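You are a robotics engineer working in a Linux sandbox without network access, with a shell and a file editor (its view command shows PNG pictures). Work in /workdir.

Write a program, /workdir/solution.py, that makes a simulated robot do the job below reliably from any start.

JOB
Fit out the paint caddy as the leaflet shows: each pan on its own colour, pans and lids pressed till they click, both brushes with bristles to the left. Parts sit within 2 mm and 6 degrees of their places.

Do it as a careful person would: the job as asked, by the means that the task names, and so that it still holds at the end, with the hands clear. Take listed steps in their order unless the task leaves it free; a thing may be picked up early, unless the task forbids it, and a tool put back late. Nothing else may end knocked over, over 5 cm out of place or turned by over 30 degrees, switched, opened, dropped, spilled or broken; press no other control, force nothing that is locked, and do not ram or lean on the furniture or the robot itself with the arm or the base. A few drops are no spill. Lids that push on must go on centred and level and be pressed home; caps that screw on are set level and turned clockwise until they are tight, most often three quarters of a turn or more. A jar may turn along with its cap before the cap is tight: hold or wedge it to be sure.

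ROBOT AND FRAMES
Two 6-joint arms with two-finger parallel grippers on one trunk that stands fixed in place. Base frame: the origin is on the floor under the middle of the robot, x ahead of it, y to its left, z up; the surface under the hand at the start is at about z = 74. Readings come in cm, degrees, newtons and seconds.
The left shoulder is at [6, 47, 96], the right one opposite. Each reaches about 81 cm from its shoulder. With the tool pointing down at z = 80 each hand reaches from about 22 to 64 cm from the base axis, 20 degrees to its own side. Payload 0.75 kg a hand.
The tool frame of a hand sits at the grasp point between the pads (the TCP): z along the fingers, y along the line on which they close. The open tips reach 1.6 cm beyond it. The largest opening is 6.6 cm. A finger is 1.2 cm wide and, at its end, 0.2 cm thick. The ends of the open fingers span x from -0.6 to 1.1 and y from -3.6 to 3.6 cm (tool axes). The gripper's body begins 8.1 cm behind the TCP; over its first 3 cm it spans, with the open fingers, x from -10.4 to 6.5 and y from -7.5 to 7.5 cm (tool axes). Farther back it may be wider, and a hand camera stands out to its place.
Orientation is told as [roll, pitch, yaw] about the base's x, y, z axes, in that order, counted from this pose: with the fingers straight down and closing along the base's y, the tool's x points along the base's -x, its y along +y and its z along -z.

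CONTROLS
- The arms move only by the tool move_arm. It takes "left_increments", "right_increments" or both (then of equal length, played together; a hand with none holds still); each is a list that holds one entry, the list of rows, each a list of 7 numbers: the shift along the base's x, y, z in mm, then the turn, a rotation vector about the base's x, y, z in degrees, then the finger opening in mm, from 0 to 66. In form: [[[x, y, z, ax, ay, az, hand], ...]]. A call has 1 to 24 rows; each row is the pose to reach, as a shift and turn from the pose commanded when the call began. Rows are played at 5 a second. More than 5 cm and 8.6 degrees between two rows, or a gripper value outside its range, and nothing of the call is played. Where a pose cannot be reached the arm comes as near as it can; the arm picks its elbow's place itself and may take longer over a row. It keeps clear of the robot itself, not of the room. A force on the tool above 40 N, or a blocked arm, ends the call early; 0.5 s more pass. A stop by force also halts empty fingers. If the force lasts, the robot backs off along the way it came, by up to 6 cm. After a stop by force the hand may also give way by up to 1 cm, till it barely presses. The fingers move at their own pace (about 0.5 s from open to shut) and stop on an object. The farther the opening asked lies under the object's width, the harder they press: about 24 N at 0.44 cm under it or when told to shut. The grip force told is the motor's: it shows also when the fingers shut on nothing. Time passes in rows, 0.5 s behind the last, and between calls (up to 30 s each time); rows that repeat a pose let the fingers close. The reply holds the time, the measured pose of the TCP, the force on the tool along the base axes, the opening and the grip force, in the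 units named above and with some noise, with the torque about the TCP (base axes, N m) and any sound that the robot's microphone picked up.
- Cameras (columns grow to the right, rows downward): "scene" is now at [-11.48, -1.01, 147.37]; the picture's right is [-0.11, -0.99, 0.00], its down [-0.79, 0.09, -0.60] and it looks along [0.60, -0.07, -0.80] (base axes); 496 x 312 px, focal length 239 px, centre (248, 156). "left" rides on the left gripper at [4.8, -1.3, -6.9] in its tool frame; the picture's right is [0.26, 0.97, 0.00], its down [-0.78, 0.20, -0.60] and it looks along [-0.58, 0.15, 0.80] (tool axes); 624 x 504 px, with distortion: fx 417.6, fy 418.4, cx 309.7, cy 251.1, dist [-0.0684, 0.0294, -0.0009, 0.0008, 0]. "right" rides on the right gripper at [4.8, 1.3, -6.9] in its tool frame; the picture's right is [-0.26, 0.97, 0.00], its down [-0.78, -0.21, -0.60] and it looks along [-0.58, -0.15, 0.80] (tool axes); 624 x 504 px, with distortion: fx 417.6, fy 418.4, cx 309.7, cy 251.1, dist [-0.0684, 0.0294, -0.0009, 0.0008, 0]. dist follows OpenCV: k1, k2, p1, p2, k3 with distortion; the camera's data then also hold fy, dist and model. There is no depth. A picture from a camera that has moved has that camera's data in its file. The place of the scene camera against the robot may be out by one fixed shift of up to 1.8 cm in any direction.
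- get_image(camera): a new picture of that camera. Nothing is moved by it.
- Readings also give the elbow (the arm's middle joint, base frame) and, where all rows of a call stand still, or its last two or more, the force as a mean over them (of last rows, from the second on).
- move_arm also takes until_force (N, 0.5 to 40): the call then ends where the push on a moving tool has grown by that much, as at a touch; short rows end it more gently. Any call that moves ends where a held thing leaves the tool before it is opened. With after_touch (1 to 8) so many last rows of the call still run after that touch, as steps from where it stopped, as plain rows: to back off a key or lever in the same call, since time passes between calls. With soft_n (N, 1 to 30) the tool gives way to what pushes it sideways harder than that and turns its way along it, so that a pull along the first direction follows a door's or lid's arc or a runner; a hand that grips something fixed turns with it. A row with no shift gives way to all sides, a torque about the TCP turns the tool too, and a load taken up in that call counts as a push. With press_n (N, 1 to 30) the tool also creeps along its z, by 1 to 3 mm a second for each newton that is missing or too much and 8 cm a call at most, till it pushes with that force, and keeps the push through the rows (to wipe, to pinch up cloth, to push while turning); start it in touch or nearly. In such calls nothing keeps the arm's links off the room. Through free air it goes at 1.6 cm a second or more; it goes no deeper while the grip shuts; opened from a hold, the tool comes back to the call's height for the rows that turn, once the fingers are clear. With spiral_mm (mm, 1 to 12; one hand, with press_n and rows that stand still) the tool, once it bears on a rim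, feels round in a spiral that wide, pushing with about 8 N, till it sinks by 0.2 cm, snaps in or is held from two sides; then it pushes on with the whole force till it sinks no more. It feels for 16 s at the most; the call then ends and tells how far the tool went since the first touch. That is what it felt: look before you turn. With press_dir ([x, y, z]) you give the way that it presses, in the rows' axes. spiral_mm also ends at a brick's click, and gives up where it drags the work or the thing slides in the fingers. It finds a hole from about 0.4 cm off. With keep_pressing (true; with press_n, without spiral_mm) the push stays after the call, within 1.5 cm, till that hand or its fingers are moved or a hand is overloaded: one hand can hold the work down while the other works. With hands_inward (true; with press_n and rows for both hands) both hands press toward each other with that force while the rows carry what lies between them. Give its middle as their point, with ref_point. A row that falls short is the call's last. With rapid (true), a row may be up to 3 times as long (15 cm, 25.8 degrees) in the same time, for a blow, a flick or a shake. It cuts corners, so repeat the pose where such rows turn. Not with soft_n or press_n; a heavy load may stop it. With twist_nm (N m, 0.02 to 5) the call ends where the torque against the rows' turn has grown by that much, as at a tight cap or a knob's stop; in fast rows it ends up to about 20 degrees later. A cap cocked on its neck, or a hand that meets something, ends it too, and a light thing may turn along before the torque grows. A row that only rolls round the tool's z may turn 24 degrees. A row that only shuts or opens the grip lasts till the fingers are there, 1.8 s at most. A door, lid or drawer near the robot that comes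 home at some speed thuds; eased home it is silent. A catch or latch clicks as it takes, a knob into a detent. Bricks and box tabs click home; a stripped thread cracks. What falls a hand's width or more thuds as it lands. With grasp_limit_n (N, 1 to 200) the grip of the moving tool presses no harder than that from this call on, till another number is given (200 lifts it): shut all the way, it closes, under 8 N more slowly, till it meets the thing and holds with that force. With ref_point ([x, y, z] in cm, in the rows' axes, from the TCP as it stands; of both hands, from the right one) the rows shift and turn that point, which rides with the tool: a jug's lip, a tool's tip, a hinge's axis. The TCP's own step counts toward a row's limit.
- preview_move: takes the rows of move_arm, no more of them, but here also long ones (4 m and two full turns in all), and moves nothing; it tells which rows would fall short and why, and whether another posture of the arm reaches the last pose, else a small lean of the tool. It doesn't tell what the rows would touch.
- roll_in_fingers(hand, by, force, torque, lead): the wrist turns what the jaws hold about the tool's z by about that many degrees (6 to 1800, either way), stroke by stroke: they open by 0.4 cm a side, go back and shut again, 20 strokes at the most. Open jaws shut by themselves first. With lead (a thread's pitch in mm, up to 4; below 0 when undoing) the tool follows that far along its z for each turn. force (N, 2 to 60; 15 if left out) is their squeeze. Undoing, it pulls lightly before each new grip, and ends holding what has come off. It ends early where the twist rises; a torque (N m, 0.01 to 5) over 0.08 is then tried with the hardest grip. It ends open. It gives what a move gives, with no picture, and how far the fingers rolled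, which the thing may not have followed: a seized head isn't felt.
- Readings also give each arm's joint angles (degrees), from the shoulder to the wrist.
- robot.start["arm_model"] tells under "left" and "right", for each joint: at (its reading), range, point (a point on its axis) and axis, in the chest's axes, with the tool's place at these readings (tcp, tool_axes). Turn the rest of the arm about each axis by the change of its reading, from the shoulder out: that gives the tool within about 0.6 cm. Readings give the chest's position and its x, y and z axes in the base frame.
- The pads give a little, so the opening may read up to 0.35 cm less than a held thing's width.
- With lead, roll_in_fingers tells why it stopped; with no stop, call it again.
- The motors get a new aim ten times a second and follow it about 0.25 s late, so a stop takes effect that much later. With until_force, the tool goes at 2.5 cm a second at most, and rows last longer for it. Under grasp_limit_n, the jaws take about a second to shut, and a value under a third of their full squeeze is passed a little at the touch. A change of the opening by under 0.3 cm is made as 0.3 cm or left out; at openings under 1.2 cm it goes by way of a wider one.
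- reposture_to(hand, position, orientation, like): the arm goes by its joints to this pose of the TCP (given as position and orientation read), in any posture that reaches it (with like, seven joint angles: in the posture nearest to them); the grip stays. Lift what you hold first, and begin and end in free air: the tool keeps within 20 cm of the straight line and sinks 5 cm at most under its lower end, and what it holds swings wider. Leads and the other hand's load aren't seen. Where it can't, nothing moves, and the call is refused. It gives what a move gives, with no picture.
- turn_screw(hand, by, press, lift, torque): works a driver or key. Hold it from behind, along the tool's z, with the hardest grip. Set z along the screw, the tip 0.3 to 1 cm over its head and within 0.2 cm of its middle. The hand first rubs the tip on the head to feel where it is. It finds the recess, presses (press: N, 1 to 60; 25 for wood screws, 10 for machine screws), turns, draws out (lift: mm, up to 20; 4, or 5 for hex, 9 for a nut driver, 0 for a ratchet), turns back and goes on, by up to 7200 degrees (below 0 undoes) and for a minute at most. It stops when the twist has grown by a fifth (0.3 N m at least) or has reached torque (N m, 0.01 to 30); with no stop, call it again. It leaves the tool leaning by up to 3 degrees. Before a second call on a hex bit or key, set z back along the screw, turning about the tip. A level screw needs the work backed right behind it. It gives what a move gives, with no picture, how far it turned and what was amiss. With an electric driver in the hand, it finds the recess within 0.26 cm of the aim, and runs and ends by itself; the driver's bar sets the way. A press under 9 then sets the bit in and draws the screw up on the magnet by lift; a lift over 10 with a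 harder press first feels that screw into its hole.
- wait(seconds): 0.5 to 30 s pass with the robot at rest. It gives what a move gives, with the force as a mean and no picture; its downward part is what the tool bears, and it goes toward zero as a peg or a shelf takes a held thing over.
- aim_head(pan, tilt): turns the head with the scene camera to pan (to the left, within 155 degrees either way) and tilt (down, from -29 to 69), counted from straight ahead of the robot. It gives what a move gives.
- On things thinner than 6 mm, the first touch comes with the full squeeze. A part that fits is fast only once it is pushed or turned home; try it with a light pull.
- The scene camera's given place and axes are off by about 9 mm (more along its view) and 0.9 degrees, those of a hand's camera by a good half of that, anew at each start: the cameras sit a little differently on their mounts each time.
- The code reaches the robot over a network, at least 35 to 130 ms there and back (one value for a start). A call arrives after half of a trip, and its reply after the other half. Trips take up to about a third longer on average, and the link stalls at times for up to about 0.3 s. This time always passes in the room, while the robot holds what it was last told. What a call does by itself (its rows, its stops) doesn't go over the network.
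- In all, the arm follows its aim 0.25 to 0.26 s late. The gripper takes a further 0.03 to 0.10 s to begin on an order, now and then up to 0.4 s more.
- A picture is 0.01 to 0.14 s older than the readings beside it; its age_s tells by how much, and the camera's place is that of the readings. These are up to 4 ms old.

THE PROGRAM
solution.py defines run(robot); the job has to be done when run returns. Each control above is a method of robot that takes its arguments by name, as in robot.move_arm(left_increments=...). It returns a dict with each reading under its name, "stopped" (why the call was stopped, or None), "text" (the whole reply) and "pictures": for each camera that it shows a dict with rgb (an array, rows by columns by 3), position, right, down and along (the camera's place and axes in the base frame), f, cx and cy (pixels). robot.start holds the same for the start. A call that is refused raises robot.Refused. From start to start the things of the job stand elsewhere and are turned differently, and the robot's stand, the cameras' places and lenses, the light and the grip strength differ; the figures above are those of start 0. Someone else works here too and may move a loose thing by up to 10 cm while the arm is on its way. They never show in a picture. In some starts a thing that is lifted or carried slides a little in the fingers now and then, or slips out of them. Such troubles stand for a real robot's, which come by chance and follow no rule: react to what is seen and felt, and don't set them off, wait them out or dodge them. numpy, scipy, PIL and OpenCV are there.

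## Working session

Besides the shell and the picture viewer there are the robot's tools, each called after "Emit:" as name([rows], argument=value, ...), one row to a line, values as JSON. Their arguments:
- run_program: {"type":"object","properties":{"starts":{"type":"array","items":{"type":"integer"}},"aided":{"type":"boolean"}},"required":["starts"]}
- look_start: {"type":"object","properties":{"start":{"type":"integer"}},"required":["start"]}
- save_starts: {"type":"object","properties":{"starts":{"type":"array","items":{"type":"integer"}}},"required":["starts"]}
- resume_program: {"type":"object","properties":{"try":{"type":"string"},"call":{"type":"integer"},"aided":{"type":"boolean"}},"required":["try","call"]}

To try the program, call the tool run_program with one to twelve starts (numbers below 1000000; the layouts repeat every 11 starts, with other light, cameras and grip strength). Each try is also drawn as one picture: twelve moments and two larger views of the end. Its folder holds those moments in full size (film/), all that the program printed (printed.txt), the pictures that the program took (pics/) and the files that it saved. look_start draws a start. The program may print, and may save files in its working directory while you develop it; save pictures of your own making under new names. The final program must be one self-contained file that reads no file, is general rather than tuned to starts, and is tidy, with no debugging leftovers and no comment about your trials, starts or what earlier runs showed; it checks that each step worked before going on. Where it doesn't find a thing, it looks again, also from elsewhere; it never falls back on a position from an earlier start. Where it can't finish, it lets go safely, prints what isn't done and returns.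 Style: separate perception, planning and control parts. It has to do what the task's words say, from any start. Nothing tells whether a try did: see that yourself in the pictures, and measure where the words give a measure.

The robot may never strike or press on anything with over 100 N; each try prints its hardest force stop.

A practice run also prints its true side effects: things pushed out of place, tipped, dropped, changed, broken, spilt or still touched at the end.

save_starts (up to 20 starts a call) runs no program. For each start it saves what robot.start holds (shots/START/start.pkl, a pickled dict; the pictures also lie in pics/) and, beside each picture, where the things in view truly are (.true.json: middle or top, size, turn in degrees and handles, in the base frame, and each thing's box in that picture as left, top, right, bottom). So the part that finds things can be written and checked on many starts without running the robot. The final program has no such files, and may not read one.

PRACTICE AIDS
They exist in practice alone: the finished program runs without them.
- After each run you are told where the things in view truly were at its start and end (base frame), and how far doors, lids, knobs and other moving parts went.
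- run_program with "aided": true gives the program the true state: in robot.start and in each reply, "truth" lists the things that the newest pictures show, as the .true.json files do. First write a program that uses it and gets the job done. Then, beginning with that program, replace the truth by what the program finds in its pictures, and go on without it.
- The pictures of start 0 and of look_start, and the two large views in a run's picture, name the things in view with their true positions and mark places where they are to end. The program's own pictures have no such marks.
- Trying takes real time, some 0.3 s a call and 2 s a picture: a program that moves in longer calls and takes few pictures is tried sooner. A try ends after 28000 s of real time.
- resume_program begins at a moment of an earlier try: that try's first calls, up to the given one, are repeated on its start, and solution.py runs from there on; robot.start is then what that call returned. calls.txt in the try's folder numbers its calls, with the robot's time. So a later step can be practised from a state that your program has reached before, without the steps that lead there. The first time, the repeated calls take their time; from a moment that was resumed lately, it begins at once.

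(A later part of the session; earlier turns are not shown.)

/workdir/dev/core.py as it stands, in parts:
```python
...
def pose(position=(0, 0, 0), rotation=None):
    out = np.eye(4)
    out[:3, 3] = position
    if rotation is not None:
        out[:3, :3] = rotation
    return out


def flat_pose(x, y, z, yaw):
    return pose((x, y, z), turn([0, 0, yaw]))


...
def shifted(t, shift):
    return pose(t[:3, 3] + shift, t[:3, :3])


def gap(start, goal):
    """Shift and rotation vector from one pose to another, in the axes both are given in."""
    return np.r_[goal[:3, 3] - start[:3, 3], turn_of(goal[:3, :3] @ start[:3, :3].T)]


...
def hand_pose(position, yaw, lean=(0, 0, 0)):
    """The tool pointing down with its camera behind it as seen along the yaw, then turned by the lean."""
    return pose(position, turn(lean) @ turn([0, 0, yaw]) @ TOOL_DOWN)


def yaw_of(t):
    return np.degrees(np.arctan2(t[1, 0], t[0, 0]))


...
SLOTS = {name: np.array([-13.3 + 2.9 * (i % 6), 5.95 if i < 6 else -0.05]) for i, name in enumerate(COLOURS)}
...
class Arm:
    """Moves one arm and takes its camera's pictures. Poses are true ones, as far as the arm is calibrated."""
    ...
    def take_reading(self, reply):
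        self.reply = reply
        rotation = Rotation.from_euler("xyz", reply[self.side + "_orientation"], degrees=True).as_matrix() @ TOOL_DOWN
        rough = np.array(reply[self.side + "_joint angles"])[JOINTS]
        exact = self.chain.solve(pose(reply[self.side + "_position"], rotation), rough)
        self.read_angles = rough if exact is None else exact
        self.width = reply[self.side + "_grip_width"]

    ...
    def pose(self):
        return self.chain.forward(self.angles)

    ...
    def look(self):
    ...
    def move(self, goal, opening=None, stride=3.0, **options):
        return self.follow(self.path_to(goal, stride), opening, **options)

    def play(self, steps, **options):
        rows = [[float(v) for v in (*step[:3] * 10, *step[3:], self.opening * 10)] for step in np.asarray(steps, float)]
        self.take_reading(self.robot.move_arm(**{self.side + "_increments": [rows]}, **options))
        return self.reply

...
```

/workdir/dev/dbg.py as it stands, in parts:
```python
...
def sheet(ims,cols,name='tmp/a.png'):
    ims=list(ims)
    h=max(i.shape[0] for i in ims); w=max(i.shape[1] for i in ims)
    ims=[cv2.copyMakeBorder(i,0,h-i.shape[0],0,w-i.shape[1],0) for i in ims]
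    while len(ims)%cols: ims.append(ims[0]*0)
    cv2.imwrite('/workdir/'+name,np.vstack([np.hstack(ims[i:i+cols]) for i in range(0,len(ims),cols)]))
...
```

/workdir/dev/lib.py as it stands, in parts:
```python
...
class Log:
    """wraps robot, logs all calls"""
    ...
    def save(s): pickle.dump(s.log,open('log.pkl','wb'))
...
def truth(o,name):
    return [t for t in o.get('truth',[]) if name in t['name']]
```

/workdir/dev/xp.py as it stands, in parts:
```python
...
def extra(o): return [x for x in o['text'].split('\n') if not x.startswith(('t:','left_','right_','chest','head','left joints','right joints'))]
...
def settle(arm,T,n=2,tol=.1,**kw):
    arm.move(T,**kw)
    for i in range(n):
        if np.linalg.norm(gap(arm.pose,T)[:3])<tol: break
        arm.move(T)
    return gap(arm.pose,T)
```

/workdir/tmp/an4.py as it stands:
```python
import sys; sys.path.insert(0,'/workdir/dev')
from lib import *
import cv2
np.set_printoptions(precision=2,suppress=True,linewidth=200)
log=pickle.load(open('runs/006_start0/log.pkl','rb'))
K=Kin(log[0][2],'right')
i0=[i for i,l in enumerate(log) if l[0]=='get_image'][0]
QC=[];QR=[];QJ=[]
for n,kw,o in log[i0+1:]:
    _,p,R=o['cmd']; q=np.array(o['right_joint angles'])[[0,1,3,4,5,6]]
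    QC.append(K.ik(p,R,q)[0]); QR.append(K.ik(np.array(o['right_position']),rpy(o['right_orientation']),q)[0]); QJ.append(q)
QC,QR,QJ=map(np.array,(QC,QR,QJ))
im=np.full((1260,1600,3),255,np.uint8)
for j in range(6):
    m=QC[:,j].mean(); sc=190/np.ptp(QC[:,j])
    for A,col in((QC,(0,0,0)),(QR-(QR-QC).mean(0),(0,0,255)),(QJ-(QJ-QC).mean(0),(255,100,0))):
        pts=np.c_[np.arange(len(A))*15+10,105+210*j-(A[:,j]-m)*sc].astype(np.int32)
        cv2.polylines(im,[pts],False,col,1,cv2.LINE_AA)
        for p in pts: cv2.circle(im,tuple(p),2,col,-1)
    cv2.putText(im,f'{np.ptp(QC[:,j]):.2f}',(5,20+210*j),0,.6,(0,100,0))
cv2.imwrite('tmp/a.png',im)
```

View /workdir/tmp/a.png

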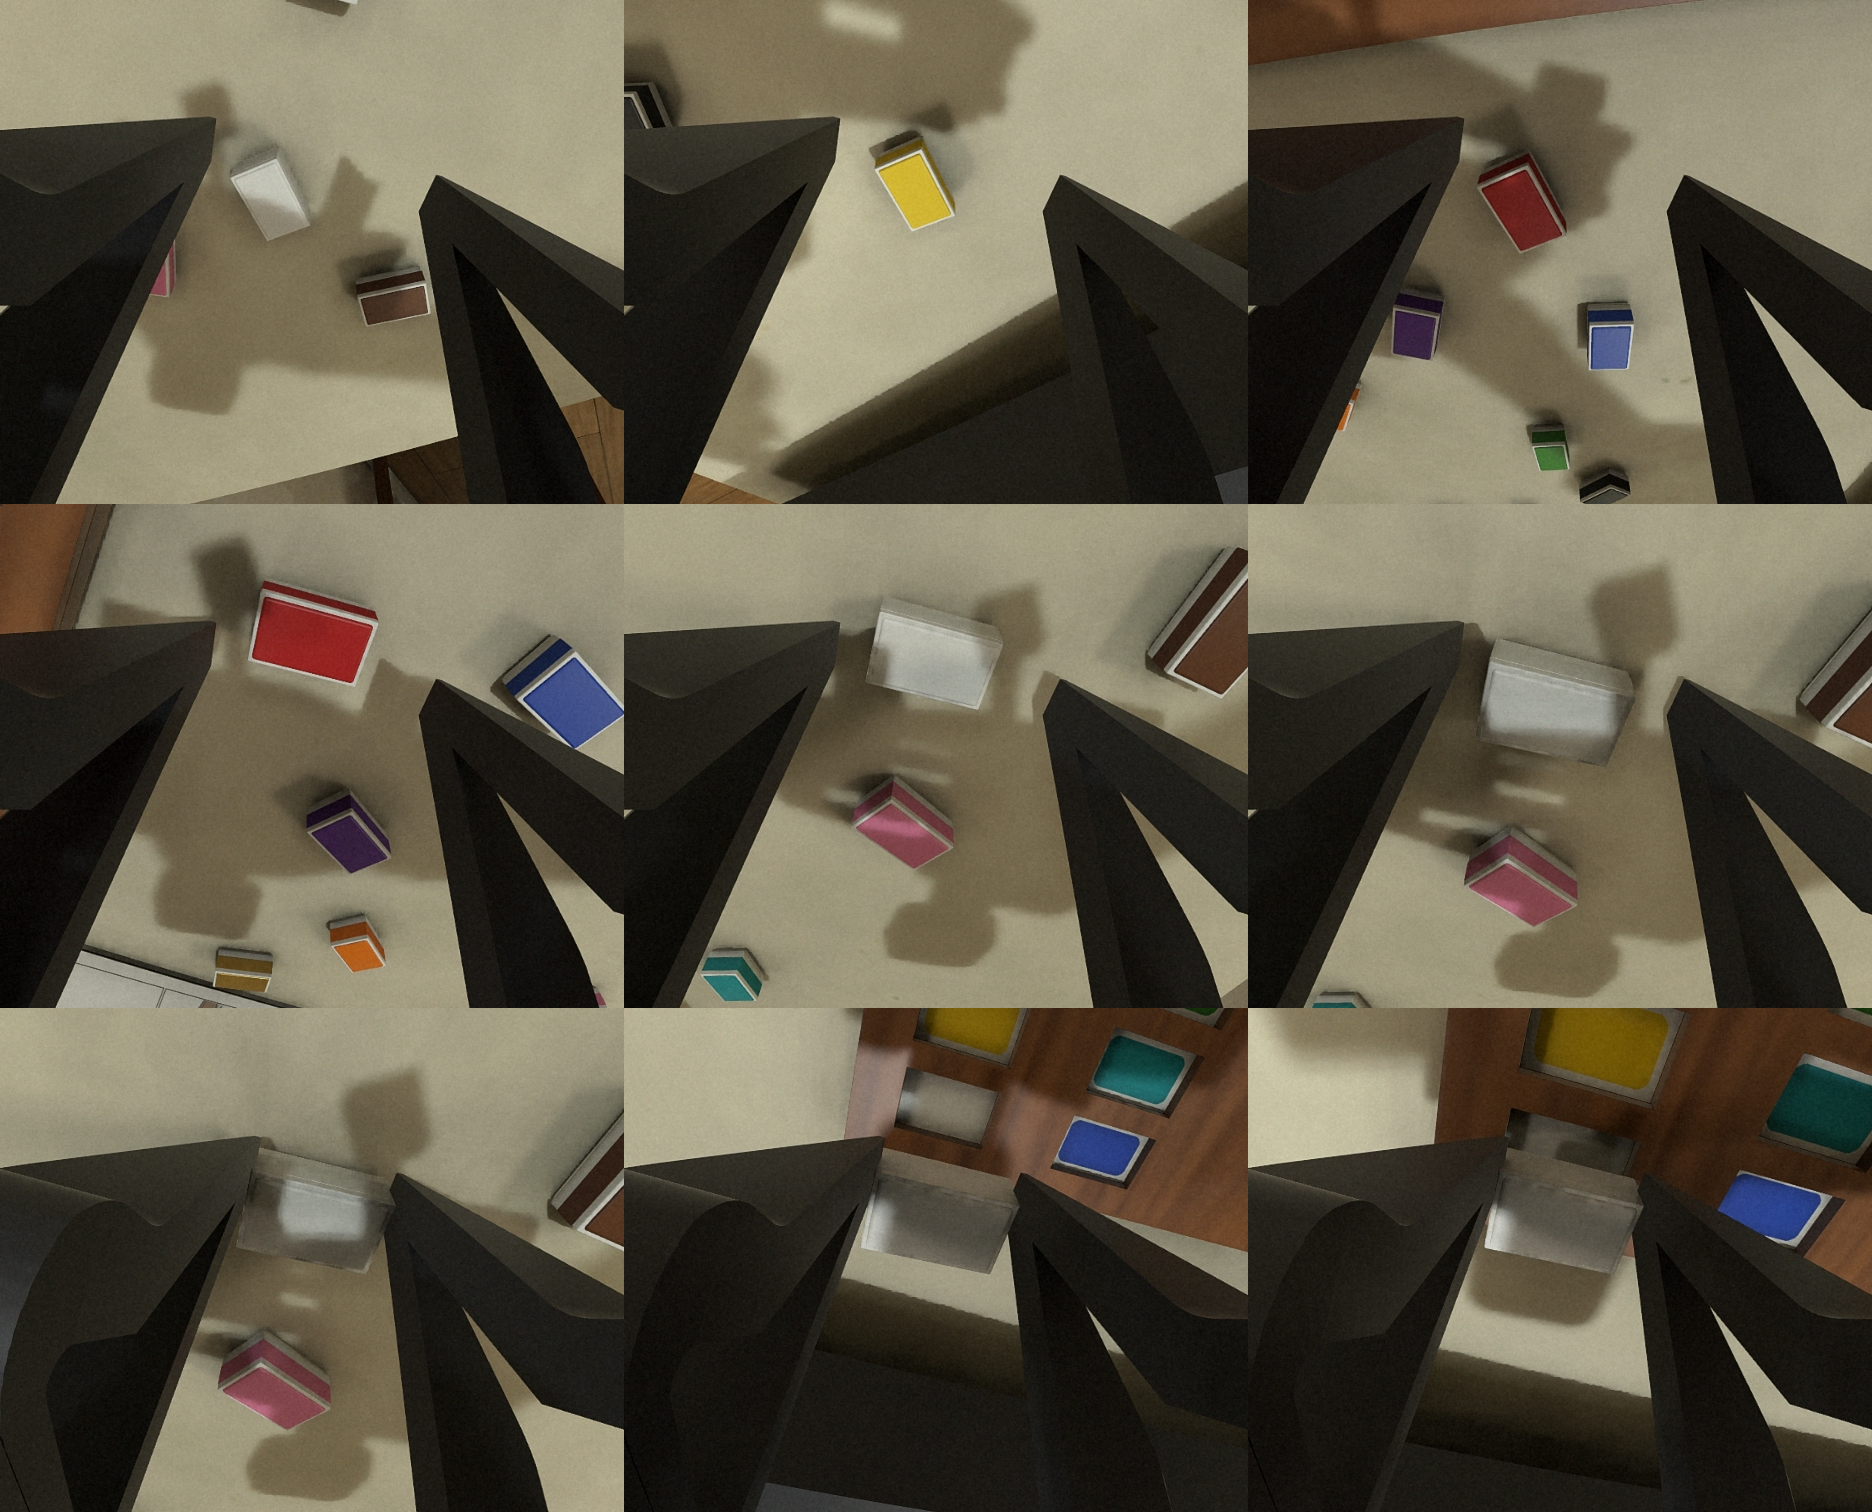

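```bash
cd /workdir && python3 - <<'E'
import sys; sys.path.insert(0,'/workdir/dev')
from dbg import *
log=pickle.load(open('/workdir/runs/009_start9/log.pkl','rb'))
pics=[o['pictures']['left']['rgb'][:,:,::-1] for n,k,o in log if n=='get_image']
def crop(i,x,y,r=90,k=3.4): 
    im=pics[i][max(y-r,0):y+r,max(x-r,0):x+r]; return cv2.resize(np.clip(im*1.3,0,255).astype(np.uint8),None,fx=k,fy=k,interpolation=cv2.INTER_CUBIC)
sheet([crop(20,312,128),crop(20,540,185),crop(28,534,130),crop(28,305,200),crop(28,280,370),crop(32,315,195)],3)
E
```

```text
(no output)
```

View /workdir/tmp/a.png

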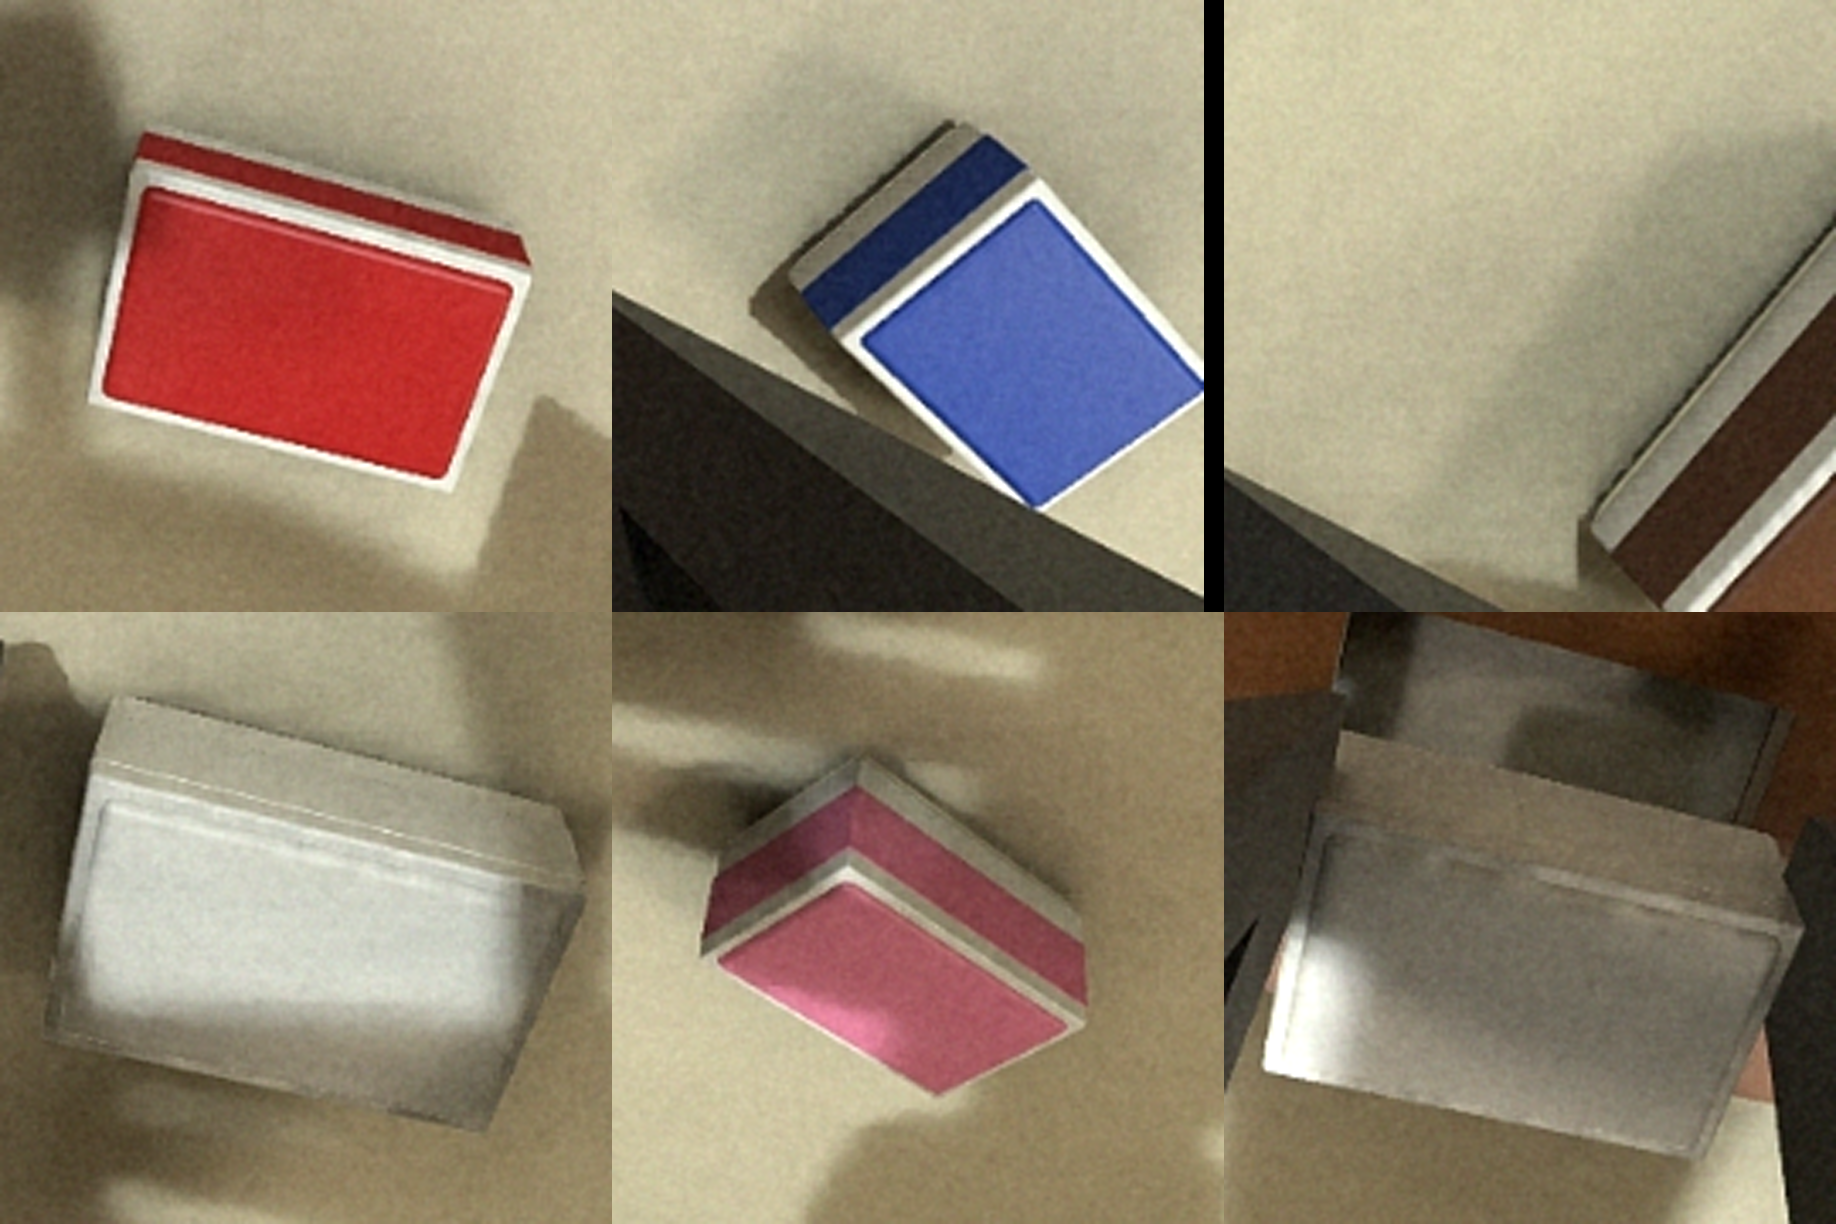

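```bash
cd /workdir && cat >> dev/xp.py <<'E'
def resumed(robot,run):
    s=dict(pickle.load(open(f'/workdir/runs/{run}/log.pkl','rb'))[0][2]); now=robot.start
    robot=Log(robot); robot.start=s; robot.log[0]=('start',{},s); arms=[Arm(robot,k) for k in('left','right')]
    for a in arms: a.take_reading(now); a.opening=6.6 if a.width>6.4 else 0
    return robot,arms
def show(tag,arm,name=None,ref=None):
    o=arm.reply; s=arm.side; t=''
    if name:
        tt=truth(o,name)
        t=[(x['centre'],x['yaw'],x['tilt'],x['foot_top_z']) for x in tt+truth(o,'caddy')]
    print(tag,'t',o['t'],'pose',(arm.pose[:3,3] if ref is None else gap(ref,arm.pose)),'F',o[s+'_wrist_force'],'w',o[s+'_grip_width'],o['stopped'],extra(o),t)
E
cat > solution.py <<'E'
import sys; sys.path.insert(0,'/workdir/dev')
from xp import *
def run(robot):
    robot,(L,A)=resumed(robot,'009_start9')
    try:
        L.offsets,L.mount,C=pickle.load(open('/workdir/runs/009_start9/cal.pkl','rb'))
        S=C@flat_pose(*SLOTS['white'],-.5,0); G=hand_pose(S[:3,3]+[0.74,0.15,2.35],yaw_of(S)-180)
        for off in ((0.3,0),(0.2,0),(-0.2,0),(0,.2),(0.1,0),(-.1,0),(0,.1),(0,0)):
            T=shifted(G,[*off,0])
            settle(L,shifted(T,[0,0,1.5]),0); settle(L,shifted(T,[0,0,.75]),3,.05); L.look(); L.play(np.zeros((1,6))); show(f'above {off}',L,'white',G)
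            L.move(shifted(T,[0,0,0.1]),stride=.15); L.look(); show('down',L,'white',G)
            print(truth(robot.log[-1][2],'white'))
    finally: robot.save()
E
```

```text
(no output)
```

Emit:
resume_program(try="009_start9", call=74, aided=true)

```text
start 9: the program ran to its end; ended at 149 s after 70 calls; force stops 0; side effects: pc white is still touched; picture: runs/010_start9/film.png
truly, at the start (base frame, cm): paint caddy middle [43.9, -6.1, 75.6], turned 5.0 degrees; steel water cup middle [41.8, -47.2, 75.8], turned -104.0 degrees; china mixing dish middle [34.3, -41.7, 74.9], turned 108.0 degrees; pocket brush middle [64.4, -33.0, 76.0], turned 156.0 degrees; steel water cup middle [51.6, -33.1, 75.8], turned -165.0 degrees; china mixing dish middle [31.5, -28.7, 74.9], turned -88.0 degrees; pocket brush middle [68.5, -34.7, 76.0], turned 156.0 degrees; white paint pan middle [45.9, 39.9, 74.8], turned 176.0 degrees; yellow paint pan middle [29.8, 27.1, 74.8], turned -109.0 degrees; orange paint pan middle [55.6, 22.0, 74.8], turned 152.0 degrees; red paint pan middle [43.7, 9.3, 74.8], turned 23.0 degrees; pink paint pan middle [52.6, 40.2, 74.8], turned -37.0 degrees; purple paint pan middle [49.2, 15.7, 74.8], turned 163.0 degrees; blue paint pan middle [40.2, 16.8, 74.8], turned 0.0 degrees; teal paint pan middle [66.6, 32.6, 74.8], turned 106.0 degrees; green paint pan middle [43.4, 27.2, 74.8], turned 5.0 degrees
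truly, at the end (base frame, cm): paint caddy middle [43.8, -6.1, 75.6], turned 5.0 degrees; steel water cup middle [41.8, -47.2, 75.8], turned -104.0 degrees; china mixing dish middle [34.3, -41.7, 74.9], turned 108.0 degrees; pocket brush middle [64.4, -33.0, 76.0], turned 156.0 degrees; steel water cup middle [51.6, -33.1, 75.8], turned -165.0 degrees; china mixing dish middle [31.5, -28.7, 74.9], turned -88.0 degrees; pocket brush middle [68.5, -34.7, 76.0], turned 156.0 degrees; white paint pan middle [30.1, -1.3, 76.2], turned 5.0 degrees; yellow paint pan middle [29.8, 27.1, 74.8], turned -109.0 degrees; orange paint pan middle [55.6, 22.0, 74.8], turned 152.0 degrees; blue paint pan middle [40.2, 16.8, 74.8], turned 0.0 degrees; teal paint pan middle [66.6, 32.6, 74.8], turned 106.0 degrees; green paint pan middle [43.4, 27.2, 74.8], turned 5.0 degrees; gold paint pan middle [62.1, 18.8, 74.8], turned -154.0 degrees; black paint pan middle [39.7, 33.4, 74.8], turned -42.0 degrees; water cup lid middle [29.4, -21.8, 74.6], turned 80.0 degrees
e [-0.    0.4   0.69  0.43 -0.12 -0.57] F [4.2, -6.6, 6.6] w 3.07 None [] [([30.2, -0.9, 76.6], 5.0, 1, [75.8, 77.4]), ([43.8, -6.1, 75.6], 5.0, 0, [74.0, 77.2])]
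down t 122.4 pose [-0.14 -0.06  0.37 -0.5  -0.28  0.13] F [-2.7, 5.5, 4.6] w 3.07 None [] [([30.1, -1.4, 76.3], 5.0, 0, [75.5, 77.0]), ([43.8, -6.1, 75.6], 5.0, 0, [74.0, 77.2])]
[{'name': 'white paint pan', 'centre': [30.1, -1.4, 76.3], 'size': [2.0, 3.2, 1.6], 'yaw': 5.0, 'tilt': 0, 'foot_top_z': [75.5, 77.0]}]
above (0.1, 0) t 127.5 pose [ 0.43  0.05  0.93  0.03 -0.26 -0.03] F [2.6, -7.3, -5.9] w 3.07 None [] [([30.7, -1.2, 76.8], 5.0, 0, [76.0, 77.6]), ([43.8, -6.1, 75.6], 5.0, 0, [74.0, 77.1])]
down t 129.3 pose [ 0.28  0.11  0.66 -0.32  0.02  0.75] F [3.5, -4.2, 13.1] w 3.07 None [] [([30.5, -1.2, 76.6], 6.0, 0, [75.8, 77.3]), ([43.8, -6.1, 75.6], 5.0, 0, [74.0, 77.2])]
[{'name': 'white paint pan', 'centre': [30.5, -1.2, 76.6], 'size': [2.0, 3.2, 1.6], 'yaw': 6.0, 'tilt': 0, 'foot_top_z': [75.8, 77.3]}]
above (-0.1, 0) t 134.3 pose [-0.03 -0.12  0.76  0.27  0.07  0.37] F [-5.9, 11.5, 2.4] w 3.07 None [] [([30.2, -1.4, 76.6], 6.0, 1, [75.9, 77.4]), ([43.8, -6.1, 75.6], 5.0, 0, [74.0, 77.1])]
down t 135.9 pose [-0.15 -0.01  0.28 -0.32  0.22 -0.16] F [4.3, -7.6, 10.1] w 3.07 None [] [([30.0, -1.3, 76.2], 5.0, 0, [75.4, 77.0]), ([43.8, -6.1, 75.6], 5.0, 0, [74.0, 77.2])]
[{'name': 'white paint pan', 'centre': [30.0, -1.3, 76.2], 'size': [2.0, 3.2, 1.6], 'yaw': 5.0, 'tilt': 0, 'foot_top_z': [75.4, 77.0]}]
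above (0, 0.1) t 140.9 pose [ 0.08 -0.02  0.79 -0.21  0.12  0.06] F [-0.5, -0.1, -2.2] w 3.07 None [] [([30.3, -1.3, 76.7], 5.0, 0, [75.9, 77.5]), ([43.8, -6.1, 75.6], 5.0, 0, [74.0, 77.1])]
down t 142.6 pose [ 0.11  0.09  0.67  0.   -0.05  0.05] F [2.6, -4.4, 14.0] w 3.07 None [] [([30.3, -1.2, 76.6], 5.0, 0, [75.8, 77.3]), ([43.8, -6.1, 75.6], 5.0, 0, [74.0, 77.2])]
[{'name': 'white paint pan', 'centre': [30.3, -1.2, 76.6], 'size': [2.0, 3.2, 1.6], 'yaw': 5.0, 'tilt': 0, 'foot_top_z': [75.8, 77.3]}]
above (0, 0) t 147.6 pose [-0.03 -0.18  0.77  0.08 -0.04  0.27] F [-5.2, 8.3, 1.8] w 3.07 None [] [([30.2, -1.5, 76.7], 5.0, 0, [75.9, 77.5]), ([43.8, -6.1, 75.6], 5.0, 0, [74.0, 77.1])]
down t 149.3 pose [-0.11  0.02  0.31  0.06  0.26  0.14] F [0.5, -0.6, 7.4] w 3.07 None [] [([30.1, -1.3, 76.2], 5.0, 0, [75.4, 77.0]), ([43.8, -6.1, 75.6], 5.0, 0, [74.0, 77.1])]
[{'name': 'white paint pan', 'centre': [30.1, -1.3, 76.2], 'size': [2.0, 3.2, 1.6], 'yaw': 5.0, 'tilt': 0, 'foot_top_z': [75.4, 77.0]}]
```

```bash
cd /workdir && cut -c1-200 runs/010_start9/printed.txt | grep -v "^\[{"; python3 - <<'E'
import sys; sys.path.insert(0,'/workdir/dev')
from dbg import *
log=pickle.load(open('/workdir/runs/010_start9/log.pkl','rb'))
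pics=[o['pictures']['left']['rgb'][:,:,::-1] for n,k,o in log if n=='get_image']
def crop(i,x,y,r=130,k=1.8): 
    im=pics[i][max(y-r,0):y+r,max(x-r,0):x+r]; return cv2.resize(np.clip(im*1.6,0,255).astype(np.uint8),None,fx=k,fy=k,interpolation=cv2.INTER_CUBIC)
sheet([crop(i,315,160) for i in range(1,16,2)],4)
E
```

```text
above (0.3, 0) t 100.4 pose [ 0.28  0.02  0.72  0.01 -0.06  0.16] F [8.6, -13.6, -4.5] w 3.07 None [] [([30.5, -1.3, 76.6], 5.0, 1, [75.8, 77.4]), ([43.9, -6.1, 75.6], 5.0, 0, [74.0, 77.1])]
down t 102.0 pose [ 0.4  -0.25  0.71 -0.66 -0.42 -0.03] F [-3.9, 7.9, 9.0] w 3.07 None [] [([30.6, -1.5, 76.6], 5.0, 1, [75.8, 77.4]), ([43.9, -6.1, 75.6], 5.0, 0, [74.0, 77.2])]
above (0.2, 0) t 107.0 pose [ 0.23 -0.15  0.99 -0.37 -0.29 -0.13] F [1.8, -3.6, 2.6] w 3.07 None [] [([30.4, -1.4, 76.9], 5.0, 1, [76.1, 77.6]), ([43.9, -6.1, 75.6], 5.0, 0, [74.0, 77.1])]
down t 109.0 pose [ 0.18  0.02  0.7  -0.38 -0.28  0.15] F [1.9, -3.3, 15.9] w 3.07 None [] [([30.3, -1.3, 76.6], 5.0, 1, [75.8, 77.4]), ([43.9, -6.1, 75.6], 5.0, 0, [74.0, 77.2])]
above (-0.2, 0) t 114.1 pose [-0.18  0.02  0.63  0.06  0.35  0.05] F [6.2, -13.6, -3.9] w 3.07 None [] [([30.0, -1.3, 76.5], 5.0, 0, [75.7, 77.3]), ([43.9, -6.1, 75.6], 5.0, 0, [74.0, 77.1])]
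down t 115.5 pose [-0.17  0.01  0.34 -0.11 -0.15  0.03] F [-0.8, 3.6, 5.1] w 3.07 None [] [([30.0, -1.3, 76.2], 5.0, 0, [75.4, 77.0]), ([43.8, -6.1, 75.6], 5.0, 0, [74.0, 77.1])]
above (0, 0.2) t 120.8 pose [-0.    0.4   0.69  0.43 -0.12 -0.57] F [4.2, -6.6, 6.6] w 3.07 None [] [([30.2, -0.9, 76.6], 5.0, 1, [75.8, 77.4]), ([43.8, -6.1, 75.6], 5.0, 0, [74.0, 77.2])]
down t 122.4 pose [-0.14 -0.06  0.37 -0.5  -0.28  0.13] F [-2.7, 5.5, 4.6] w 3.07 None [] [([30.1, -1.4, 76.3], 5.0, 0, [75.5, 77.0]), ([43.8, -6.1, 75.6], 5.0, 0, [74.0, 77.2])]
above (0.1, 0) t 127.5 pose [ 0.43  0.05  0.93  0.03 -0.26 -0.03] F [2.6, -7.3, -5.9] w 3.07 None [] [([30.7, -1.2, 76.8], 5.0, 0, [76.0, 77.6]), ([43.8, -6.1, 75.6], 5.0, 0, [74.0, 77.1])]
down t 129.3 pose [ 0.28  0.11  0.66 -0.32  0.02  0.75] F [3.5, -4.2, 13.1] w 3.07 None [] [([30.5, -1.2, 76.6], 6.0, 0, [75.8, 77.3]), ([43.8, -6.1, 75.6], 5.0, 0, [74.0, 77.2])]
above (-0.1, 0) t 134.3 pose [-0.03 -0.12  0.76  0.27  0.07  0.37] F [-5.9, 11.5, 2.4] w 3.07 None [] [([30.2, -1.4, 76.6], 6.0, 1, [75.9, 77.4]), ([43.8, -6.1, 75.6], 5.0, 0, [74.0, 77.1])]
down t 135.9 pose [-0.15 -0.01  0.28 -0.32  0.22 -0.16] F [4.3, -7.6, 10.1] w 3.07 None [] [([30.0, -1.3, 76.2], 5.0, 0, [75.4, 77.0]), ([43.8, -6.1, 75.6], 5.0, 0, [74.0, 77.2])]
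above (0, 0.1) t 140.9 pose [ 0.08 -0.02  0.79 -0.21  0.12  0.06] F [-0.5, -0.1, -2.2] w 3.07 None [] [([30.3, -1.3, 76.7], 5.0, 0, [75.9, 77.5]), ([43.8, -6.1, 75.6], 5.0, 0, [74.0, 77.1])]
down t 142.6 pose [ 0.11  0.09  0.67  0.   -0.05  0.05] F [2.6, -4.4, 14.0] w 3.07 None [] [([30.3, -1.2, 76.6], 5.0, 0, [75.8, 77.3]), ([43.8, -6.1, 75.6], 5.0, 0, [74.0, 77.2])]
above (0, 0) t 147.6 pose [-0.03 -0.18  0.77  0.08 -0.04  0.27] F [-5.2, 8.3, 1.8] w 3.07 None [] [([30.2, -1.5, 76.7], 5.0, 0, [75.9, 77.5]), ([43.8, -6.1, 75.6], 5.0, 0, [74.0, 77.1])]
down t 149.3 pose [-0.11  0.02  0.31  0.06  0.26  0.14] F [0.5, -0.6, 7.4] w 3.07 None [] [([30.1, -1.3, 76.2], 5.0, 0, [75.4, 77.0]), ([43.8, -6.1, 75.6], 5.0, 0, [74.0, 77.1])]
```

View /workdir/tmp/a.png

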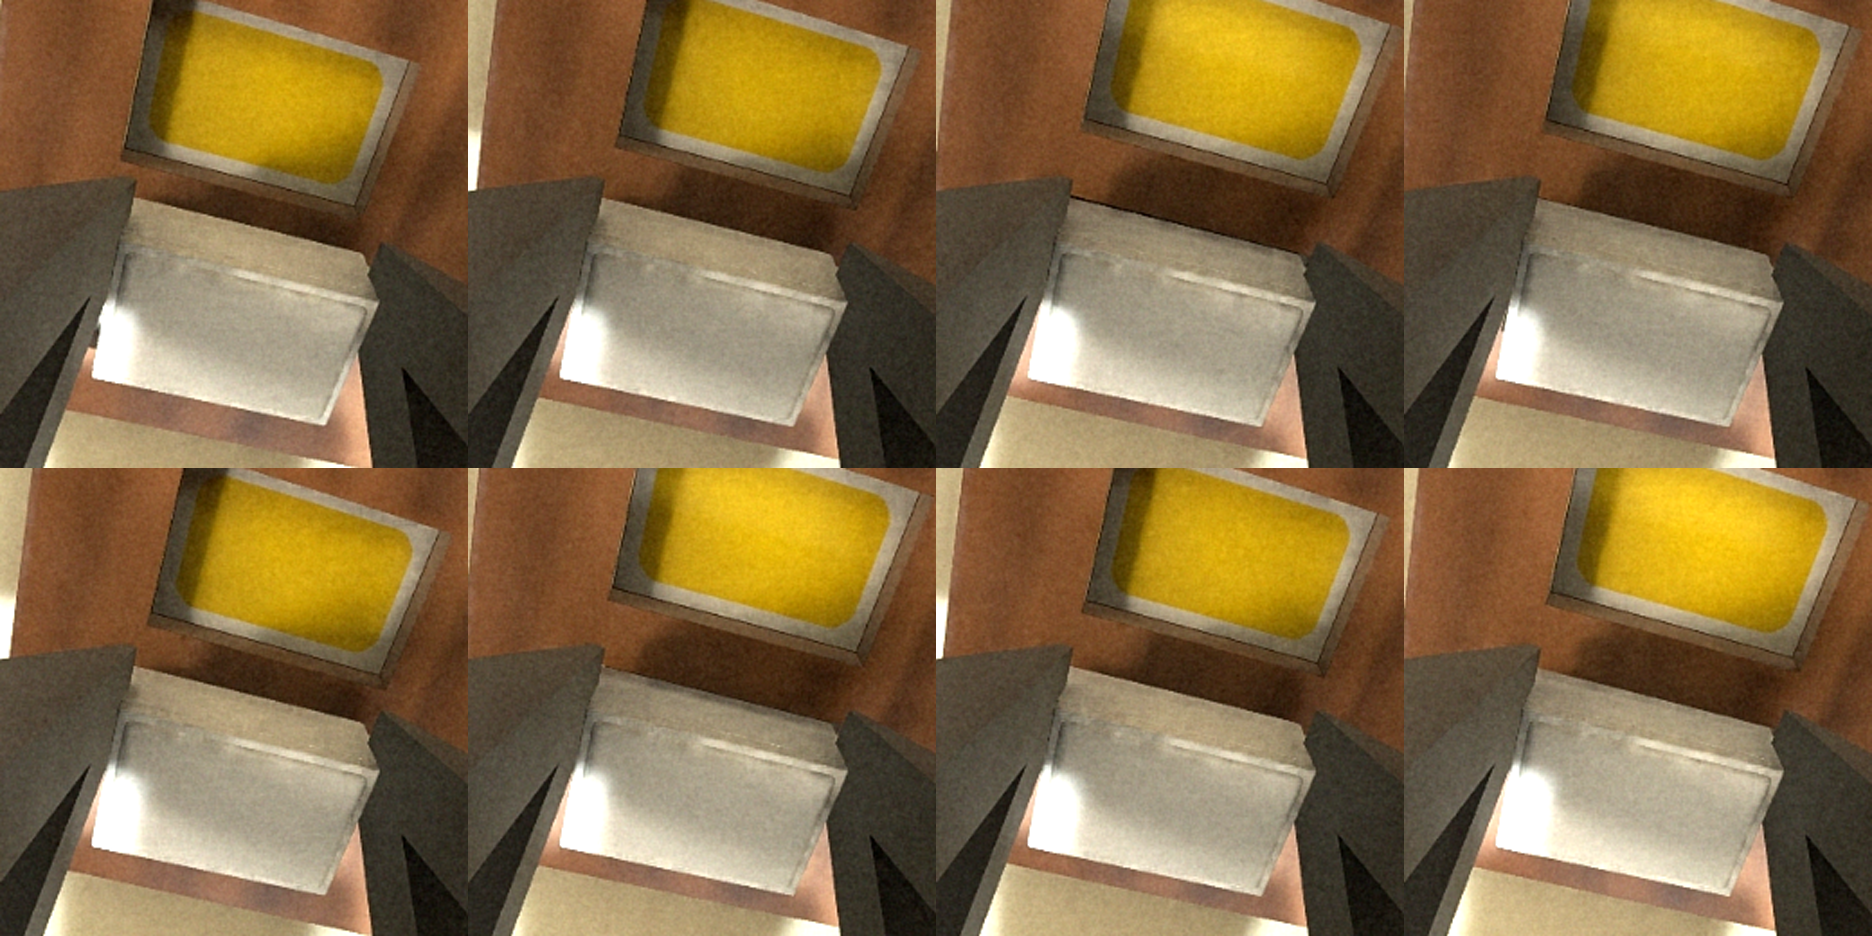

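```bash
cd /workdir && cat runs/006_start0/solution.py; python3 tmp/an4.py
```

```text
import sys; sys.path.insert(0,'/workdir/dev')
from lib import *
np.set_printoptions(suppress=True,linewidth=250)
def run(robot):
    robot=Log(robot)
    L=Arm2(robot,'left'); A=Arm2(robot,'right'); A.quiet=L.quiet=True
    try:
        L.to([35,35,100],rpy([0,0,0]))
        R=rpy([0,0,20])
        A.to([45.6,-9.2,86],R,g=0)
        for z in (82,80,78.5,77.2,76.9): A.to([45.6,-9.2,z],R)
        for x in (42,38,34,31,28):
            A.to([x,-9.2+(45.6-x)*.25,76.9],R,step=0.5,learn=False)
        A.to(A.pos+[0,0,8],R); o=A.pic(); print(truth(o,'caddy'))
        # joint response data
        rng=np.random.default_rng(1)
        A.go([40,-15,86],R); q=A.kin.ik(A.p,A.R,A.q)[0]
        for ph in range(2):
            d=np.zeros(6)
            for rep in range(4):
                sg=np.array([1,1,1,1,1,1])*(1 if rep%2==0 else -1)*([1,1,1,1,1,1] if ph==0 else [1,-1,1,-1,-1,1])
                for k in range(12):
                    d+=sg*np.array([.08,.25,.18,.12,.12,.1]); A.go(*A.kin.fk(q+d),n=1,hold=0 if rep<2 else 2)
                    if k==11: A.last=robot.wait(seconds=3); A.last['cmd']=('right',A.p,A.R)
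    finally: robot.save()
```

View /workdir/tmp/a.png

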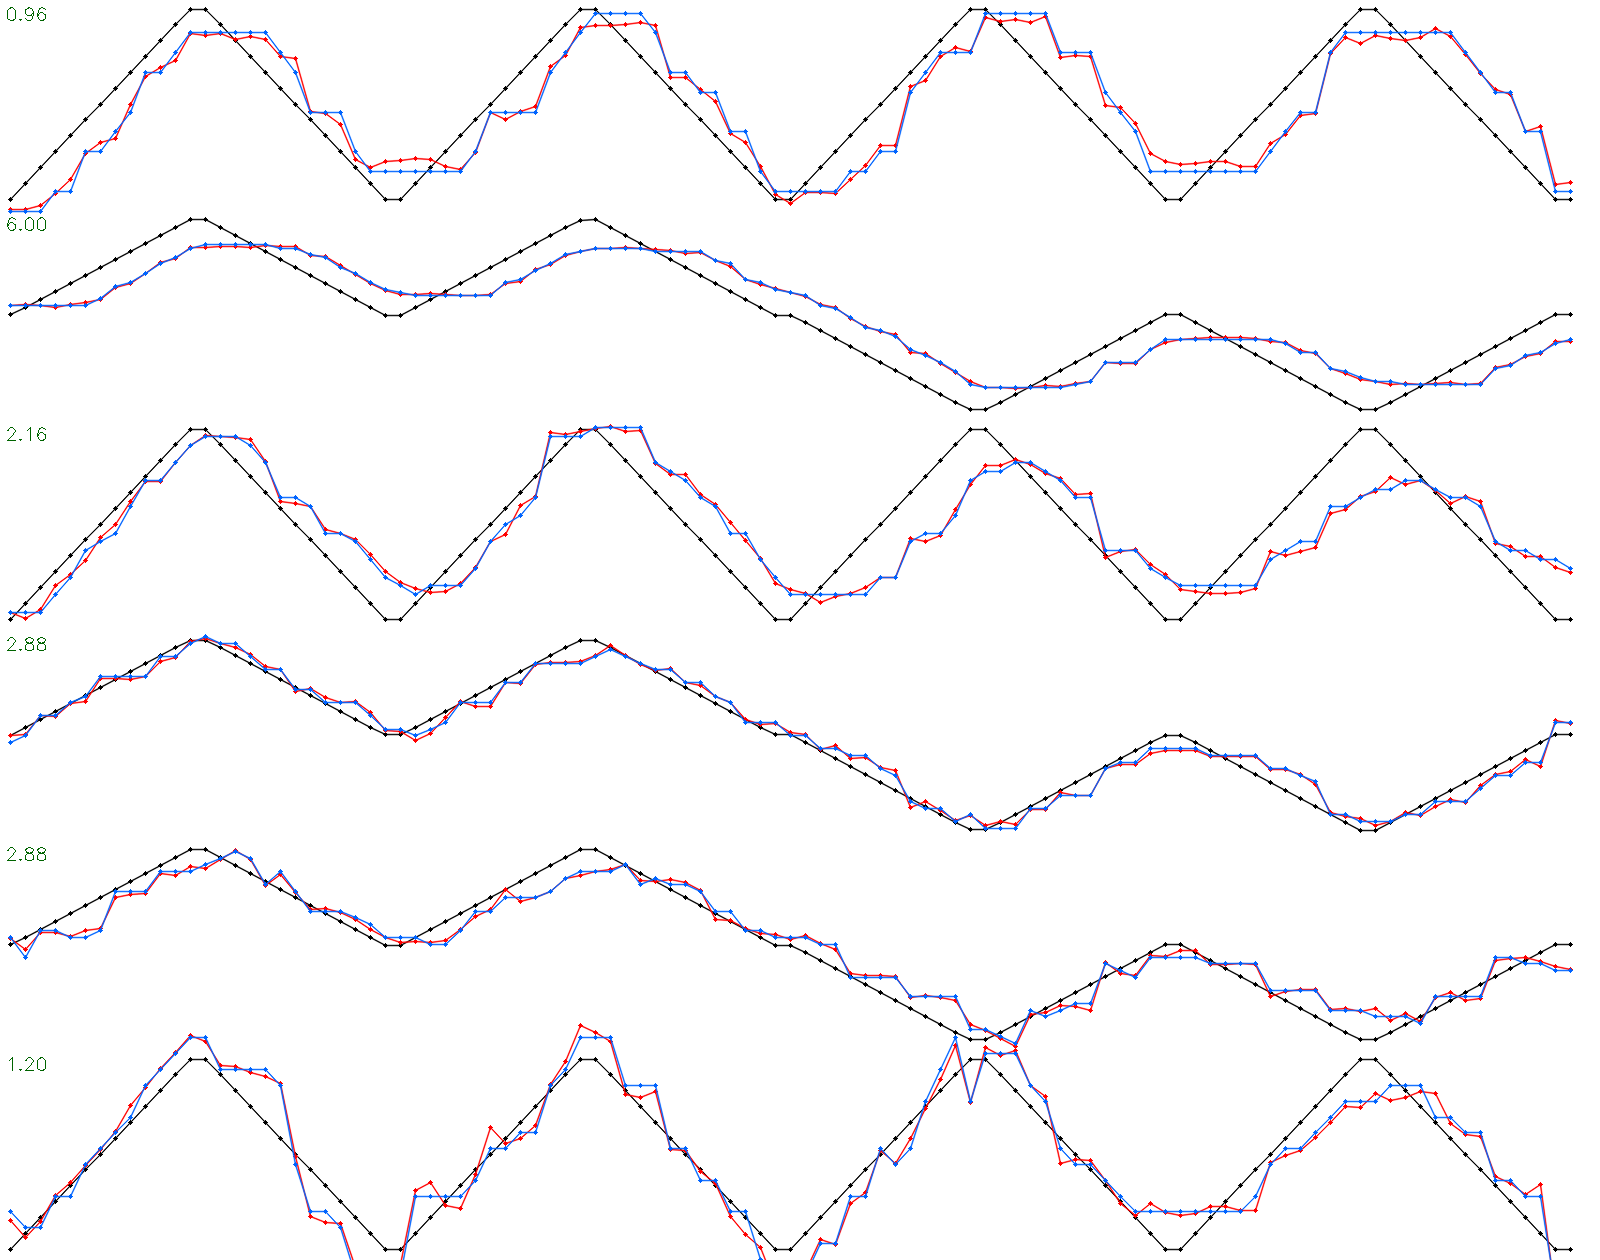

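```bash
cd /workdir && cat > solution.py <<'E'
import sys; sys.path.insert(0,'/workdir/dev')
from xp import *
def run(robot):
    robot,(L,A)=resumed(robot,'009_start9')
    try:
        L.offsets,L.mount,C=pickle.load(open('/workdir/runs/009_start9/cal.pkl','rb'))
        S=C@flat_pose(*SLOTS['white'],-.5,0); G=hand_pose(S[:3,3]+[0.65,0.13,2.55],yaw_of(S)-180)
        L.move(shifted(G,[0,0,1.5]))
        for i in range(8): L.play(np.zeros((1,6))); show('zero',L,None,G)
        for i in range(3): L.play(np.zeros((10,6))); show('zero10',L,None,G)
        for i in range(3): L.take_reading(robot.wait(seconds=1)); show('wait',L,None,G)
        for off in ((0.25,0),(-0.25,0),(0,.25),(.2,-.2),(-.2,-.2)):
            T=shifted(G,[*off,0])
            L.move(shifted(T,[0,0,1.5])); L.move(shifted(T,[0,0,.7]),stride=.2); L.look(); L.play(np.zeros((1,6))); show(f'above {off}',L,'white',G)
            L.play(np.zeros((5,6)),press_n=4,spiral_mm=4); show('spiral',L,'white',G)
    finally: robot.save()
E
```

```text
(no output)
```

Emit:
resume_program(try="009_start9", call=74, aided=true)

```text
start 9: the program ran to its end; ended at 214 s after 40 calls; force stops 0; side effects: pc white is still touched; picture: runs/011_start9/film.png
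truly, at the start (base frame, cm): paint caddy middle [43.9, -6.1, 75.6], turned 5.0 degrees; steel water cup middle [41.8, -47.2, 75.8], turned -104.0 degrees; china mixing dish middle [34.3, -41.7, 74.9], turned 108.0 degrees; pocket brush middle [64.4, -33.0, 76.0], turned 156.0 degrees; steel water cup middle [51.6, -33.1, 75.8], turned -165.0 degrees; china mixing dish middle [31.5, -28.7, 74.9], turned -88.0 degrees; pocket brush middle [68.5, -34.7, 76.0], turned 156.0 degrees; white paint pan middle [45.9, 39.9, 74.8], turned 176.0 degrees; yellow paint pan middle [29.8, 27.1, 74.8], turned -109.0 degrees; orange paint pan middle [55.6, 22.0, 74.8], turned 152.0 degrees; red paint pan middle [43.7, 9.3, 74.8], turned 23.0 degrees; pink paint pan middle [52.6, 40.2, 74.8], turned -37.0 degrees; purple paint pan middle [49.2, 15.7, 74.8], turned 163.0 degrees; blue paint pan middle [40.2, 16.8, 74.8], turned 0.0 degrees; teal paint pan middle [66.6, 32.6, 74.8], turned 106.0 degrees; green paint pan middle [43.4, 27.2, 74.8], turned 5.0 degrees
truly, at the end (base frame, cm): paint caddy middle [43.7, -6.1, 75.6], turned 5.0 degrees; steel water cup middle [41.8, -47.2, 75.8], turned -104.0 degrees; china mixing dish middle [34.3, -41.7, 74.9], turned 108.0 degrees; pocket brush middle [64.4, -33.0, 76.0], turned 156.0 degrees; steel water cup middle [51.6, -33.1, 75.8], turned -165.0 degrees; china mixing dish middle [31.5, -28.7, 74.9], turned -88.0 degrees; pocket brush middle [68.5, -34.7, 76.0], turned 156.0 degrees; white paint pan middle [30.0, -1.3, 76.3], turned 5.0 degrees; yellow paint pan middle [29.8, 27.1, 74.8], turned -109.0 degrees; orange paint pan middle [55.6, 22.0, 74.8], turned 152.0 degrees; blue paint pan middle [40.2, 16.8, 74.8], turned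 0.0 degrees; teal paint pan middle [66.6, 32.6, 74.8], turned 106.0 degrees; green paint pan middle [43.4, 27.2, 74.8], turned 5.0 degrees; gold paint pan middle [62.1, 18.8, 74.8], turned -154.0 degrees; water cup lid middle [29.4, -21.8, 74.6], turned 80.0 degrees; water cup lid middle [44.3, -22.7, 74.6], turned -105.0 degrees
0.67 -0.53  0.23] F [-0.8, 0.2, -2.2] w 3.07 None [] 
above (0.25, 0) t 119.6 pose [ 0.54 -0.42  1.04 -0.63 -0.82 -0.01] F [6.1, -11.1, -3.8] w 3.07 None [] [([30.7, -1.7, 77.1], 5.0, 1, [76.3, 77.9]), ([43.9, -6.1, 75.6], 5.0, 0, [74.0, 77.1])]
spiral t 138.2 pose [ 0.57 -1.02  0.52 -2.45 -2.05 -0.38] F [-2.3, 8.0, 7.7] w 3.07 None ['the left tool went since the first touch: [-0.24, -0.07, -0.03]'] [([30.7, -2.4, 76.6], 5.0, 2, [75.8, 77.4]), ([43.9, -6.1, 75.6], 5.0, 0, [74.0, 77.2])]
above (-0.25, 0) t 141.2 pose [-0.75  0.05  0.39  0.56  0.4  -0.57] F [4.0, -8.6, -1.5] w 3.07 None [] [([29.3, -1.3, 76.6], 5.0, 3, [75.7, 77.4]), ([43.9, -6.1, 75.6], 5.0, 0, [74.0, 77.1])]
spiral t 158.8 pose [-1.04 -0.01  0.29 -0.62 -0.58 -2.51] F [-4.4, 6.6, 7.4] w 3.07 None ['the left tool went since the first touch: [-0.3, -0.05, -0.12]'] [([29.0, -1.3, 76.6], 2.0, 10, [75.6, 77.5]), ([43.8, -6.1, 75.6], 5.0, 0, [74.0, 77.2])]
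above (0, 0.25) t 161.6 pose [-0.09  0.57  0.33  1.06  0.26  0.22] F [-2.1, 7.5, 19.6] w 3.07 None [] [([29.9, -0.7, 76.7], 5.0, 11, [75.7, 77.7]), ([43.8, -6.1, 75.6], 5.0, 0, [74.0, 77.2])]
spiral t 178.3 pose [ 0.04  0.55  0.31  2.07  0.71 -0.46] F [-7.8, 13.8, 6.4] w 3.07 None ['the left tool went since the first touch: [0.14, -0.02, -0.02]'] [([30.1, -0.7, 76.7], 5.0, 12, [75.6, 77.7]), ([43.8, -6.1, 75.6], 5.0, 0, [74.0, 77.1])]
above (0.2, -0.2) t 181.8 pose [ 0.18 -0.11  0.9   0.02 -0.45  0.17] F [5.6, -10.6, -4.8] w 3.07 None [] [([30.3, -1.4, 77.2], 5.0, 10, [76.3, 78.2]), ([43.8, -6.1, 75.6], 5.0, 0, [74.0, 77.1])]
spiral t 200.4 pose [ 0.03  0.14 -0.15 -0.15 -0.55 -0.8 ] F [-11.9, 19.4, 11.9] w 3.07 None ['the left tool went since the first touch: [-0.31, 0.7, -0.5]'] [([30.1, -1.1, 76.2], 4.0, 10, [75.3, 77.2]), ([43.7, -6.0, 75.6], 5.0, 0, [74.0, 77.2])]
above (-0.2, -0.2) t 203.5 pose [-0.04  0.17  0.46  0.88  0.13  0.05] F [-1.5, 1.9, -2.4] w 3.07 None [] [([30.0, -1.1, 76.8], 5.0, 11, [75.8, 77.8]), ([43.8, -6.0, 75.6], 5.0, 0, [74.0, 77.1])]
spiral t 213.9 pose [-0.01 -0.07 -0.13  0.87  0.32 -0.15] F [2.3, -4.6, 4.0] w 3.07 stopped in row 5 (left hand): it sank and bears again, or is held from two sides; the commanded pose is now the measured one ['the left tool went since the first touch: [-0.08, 0.03, -0.38]', 'stopped in row 5 (left hand): it sank and bears again, or is held from two sides; the commanded pose is now the measured one'] [([30.0, -1.3, 76.3], 5.0, 11, [75.3, 77.2]), ([43.7, -6.1, 75.6], 5.0, 0, [74.0, 77.1])]
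```

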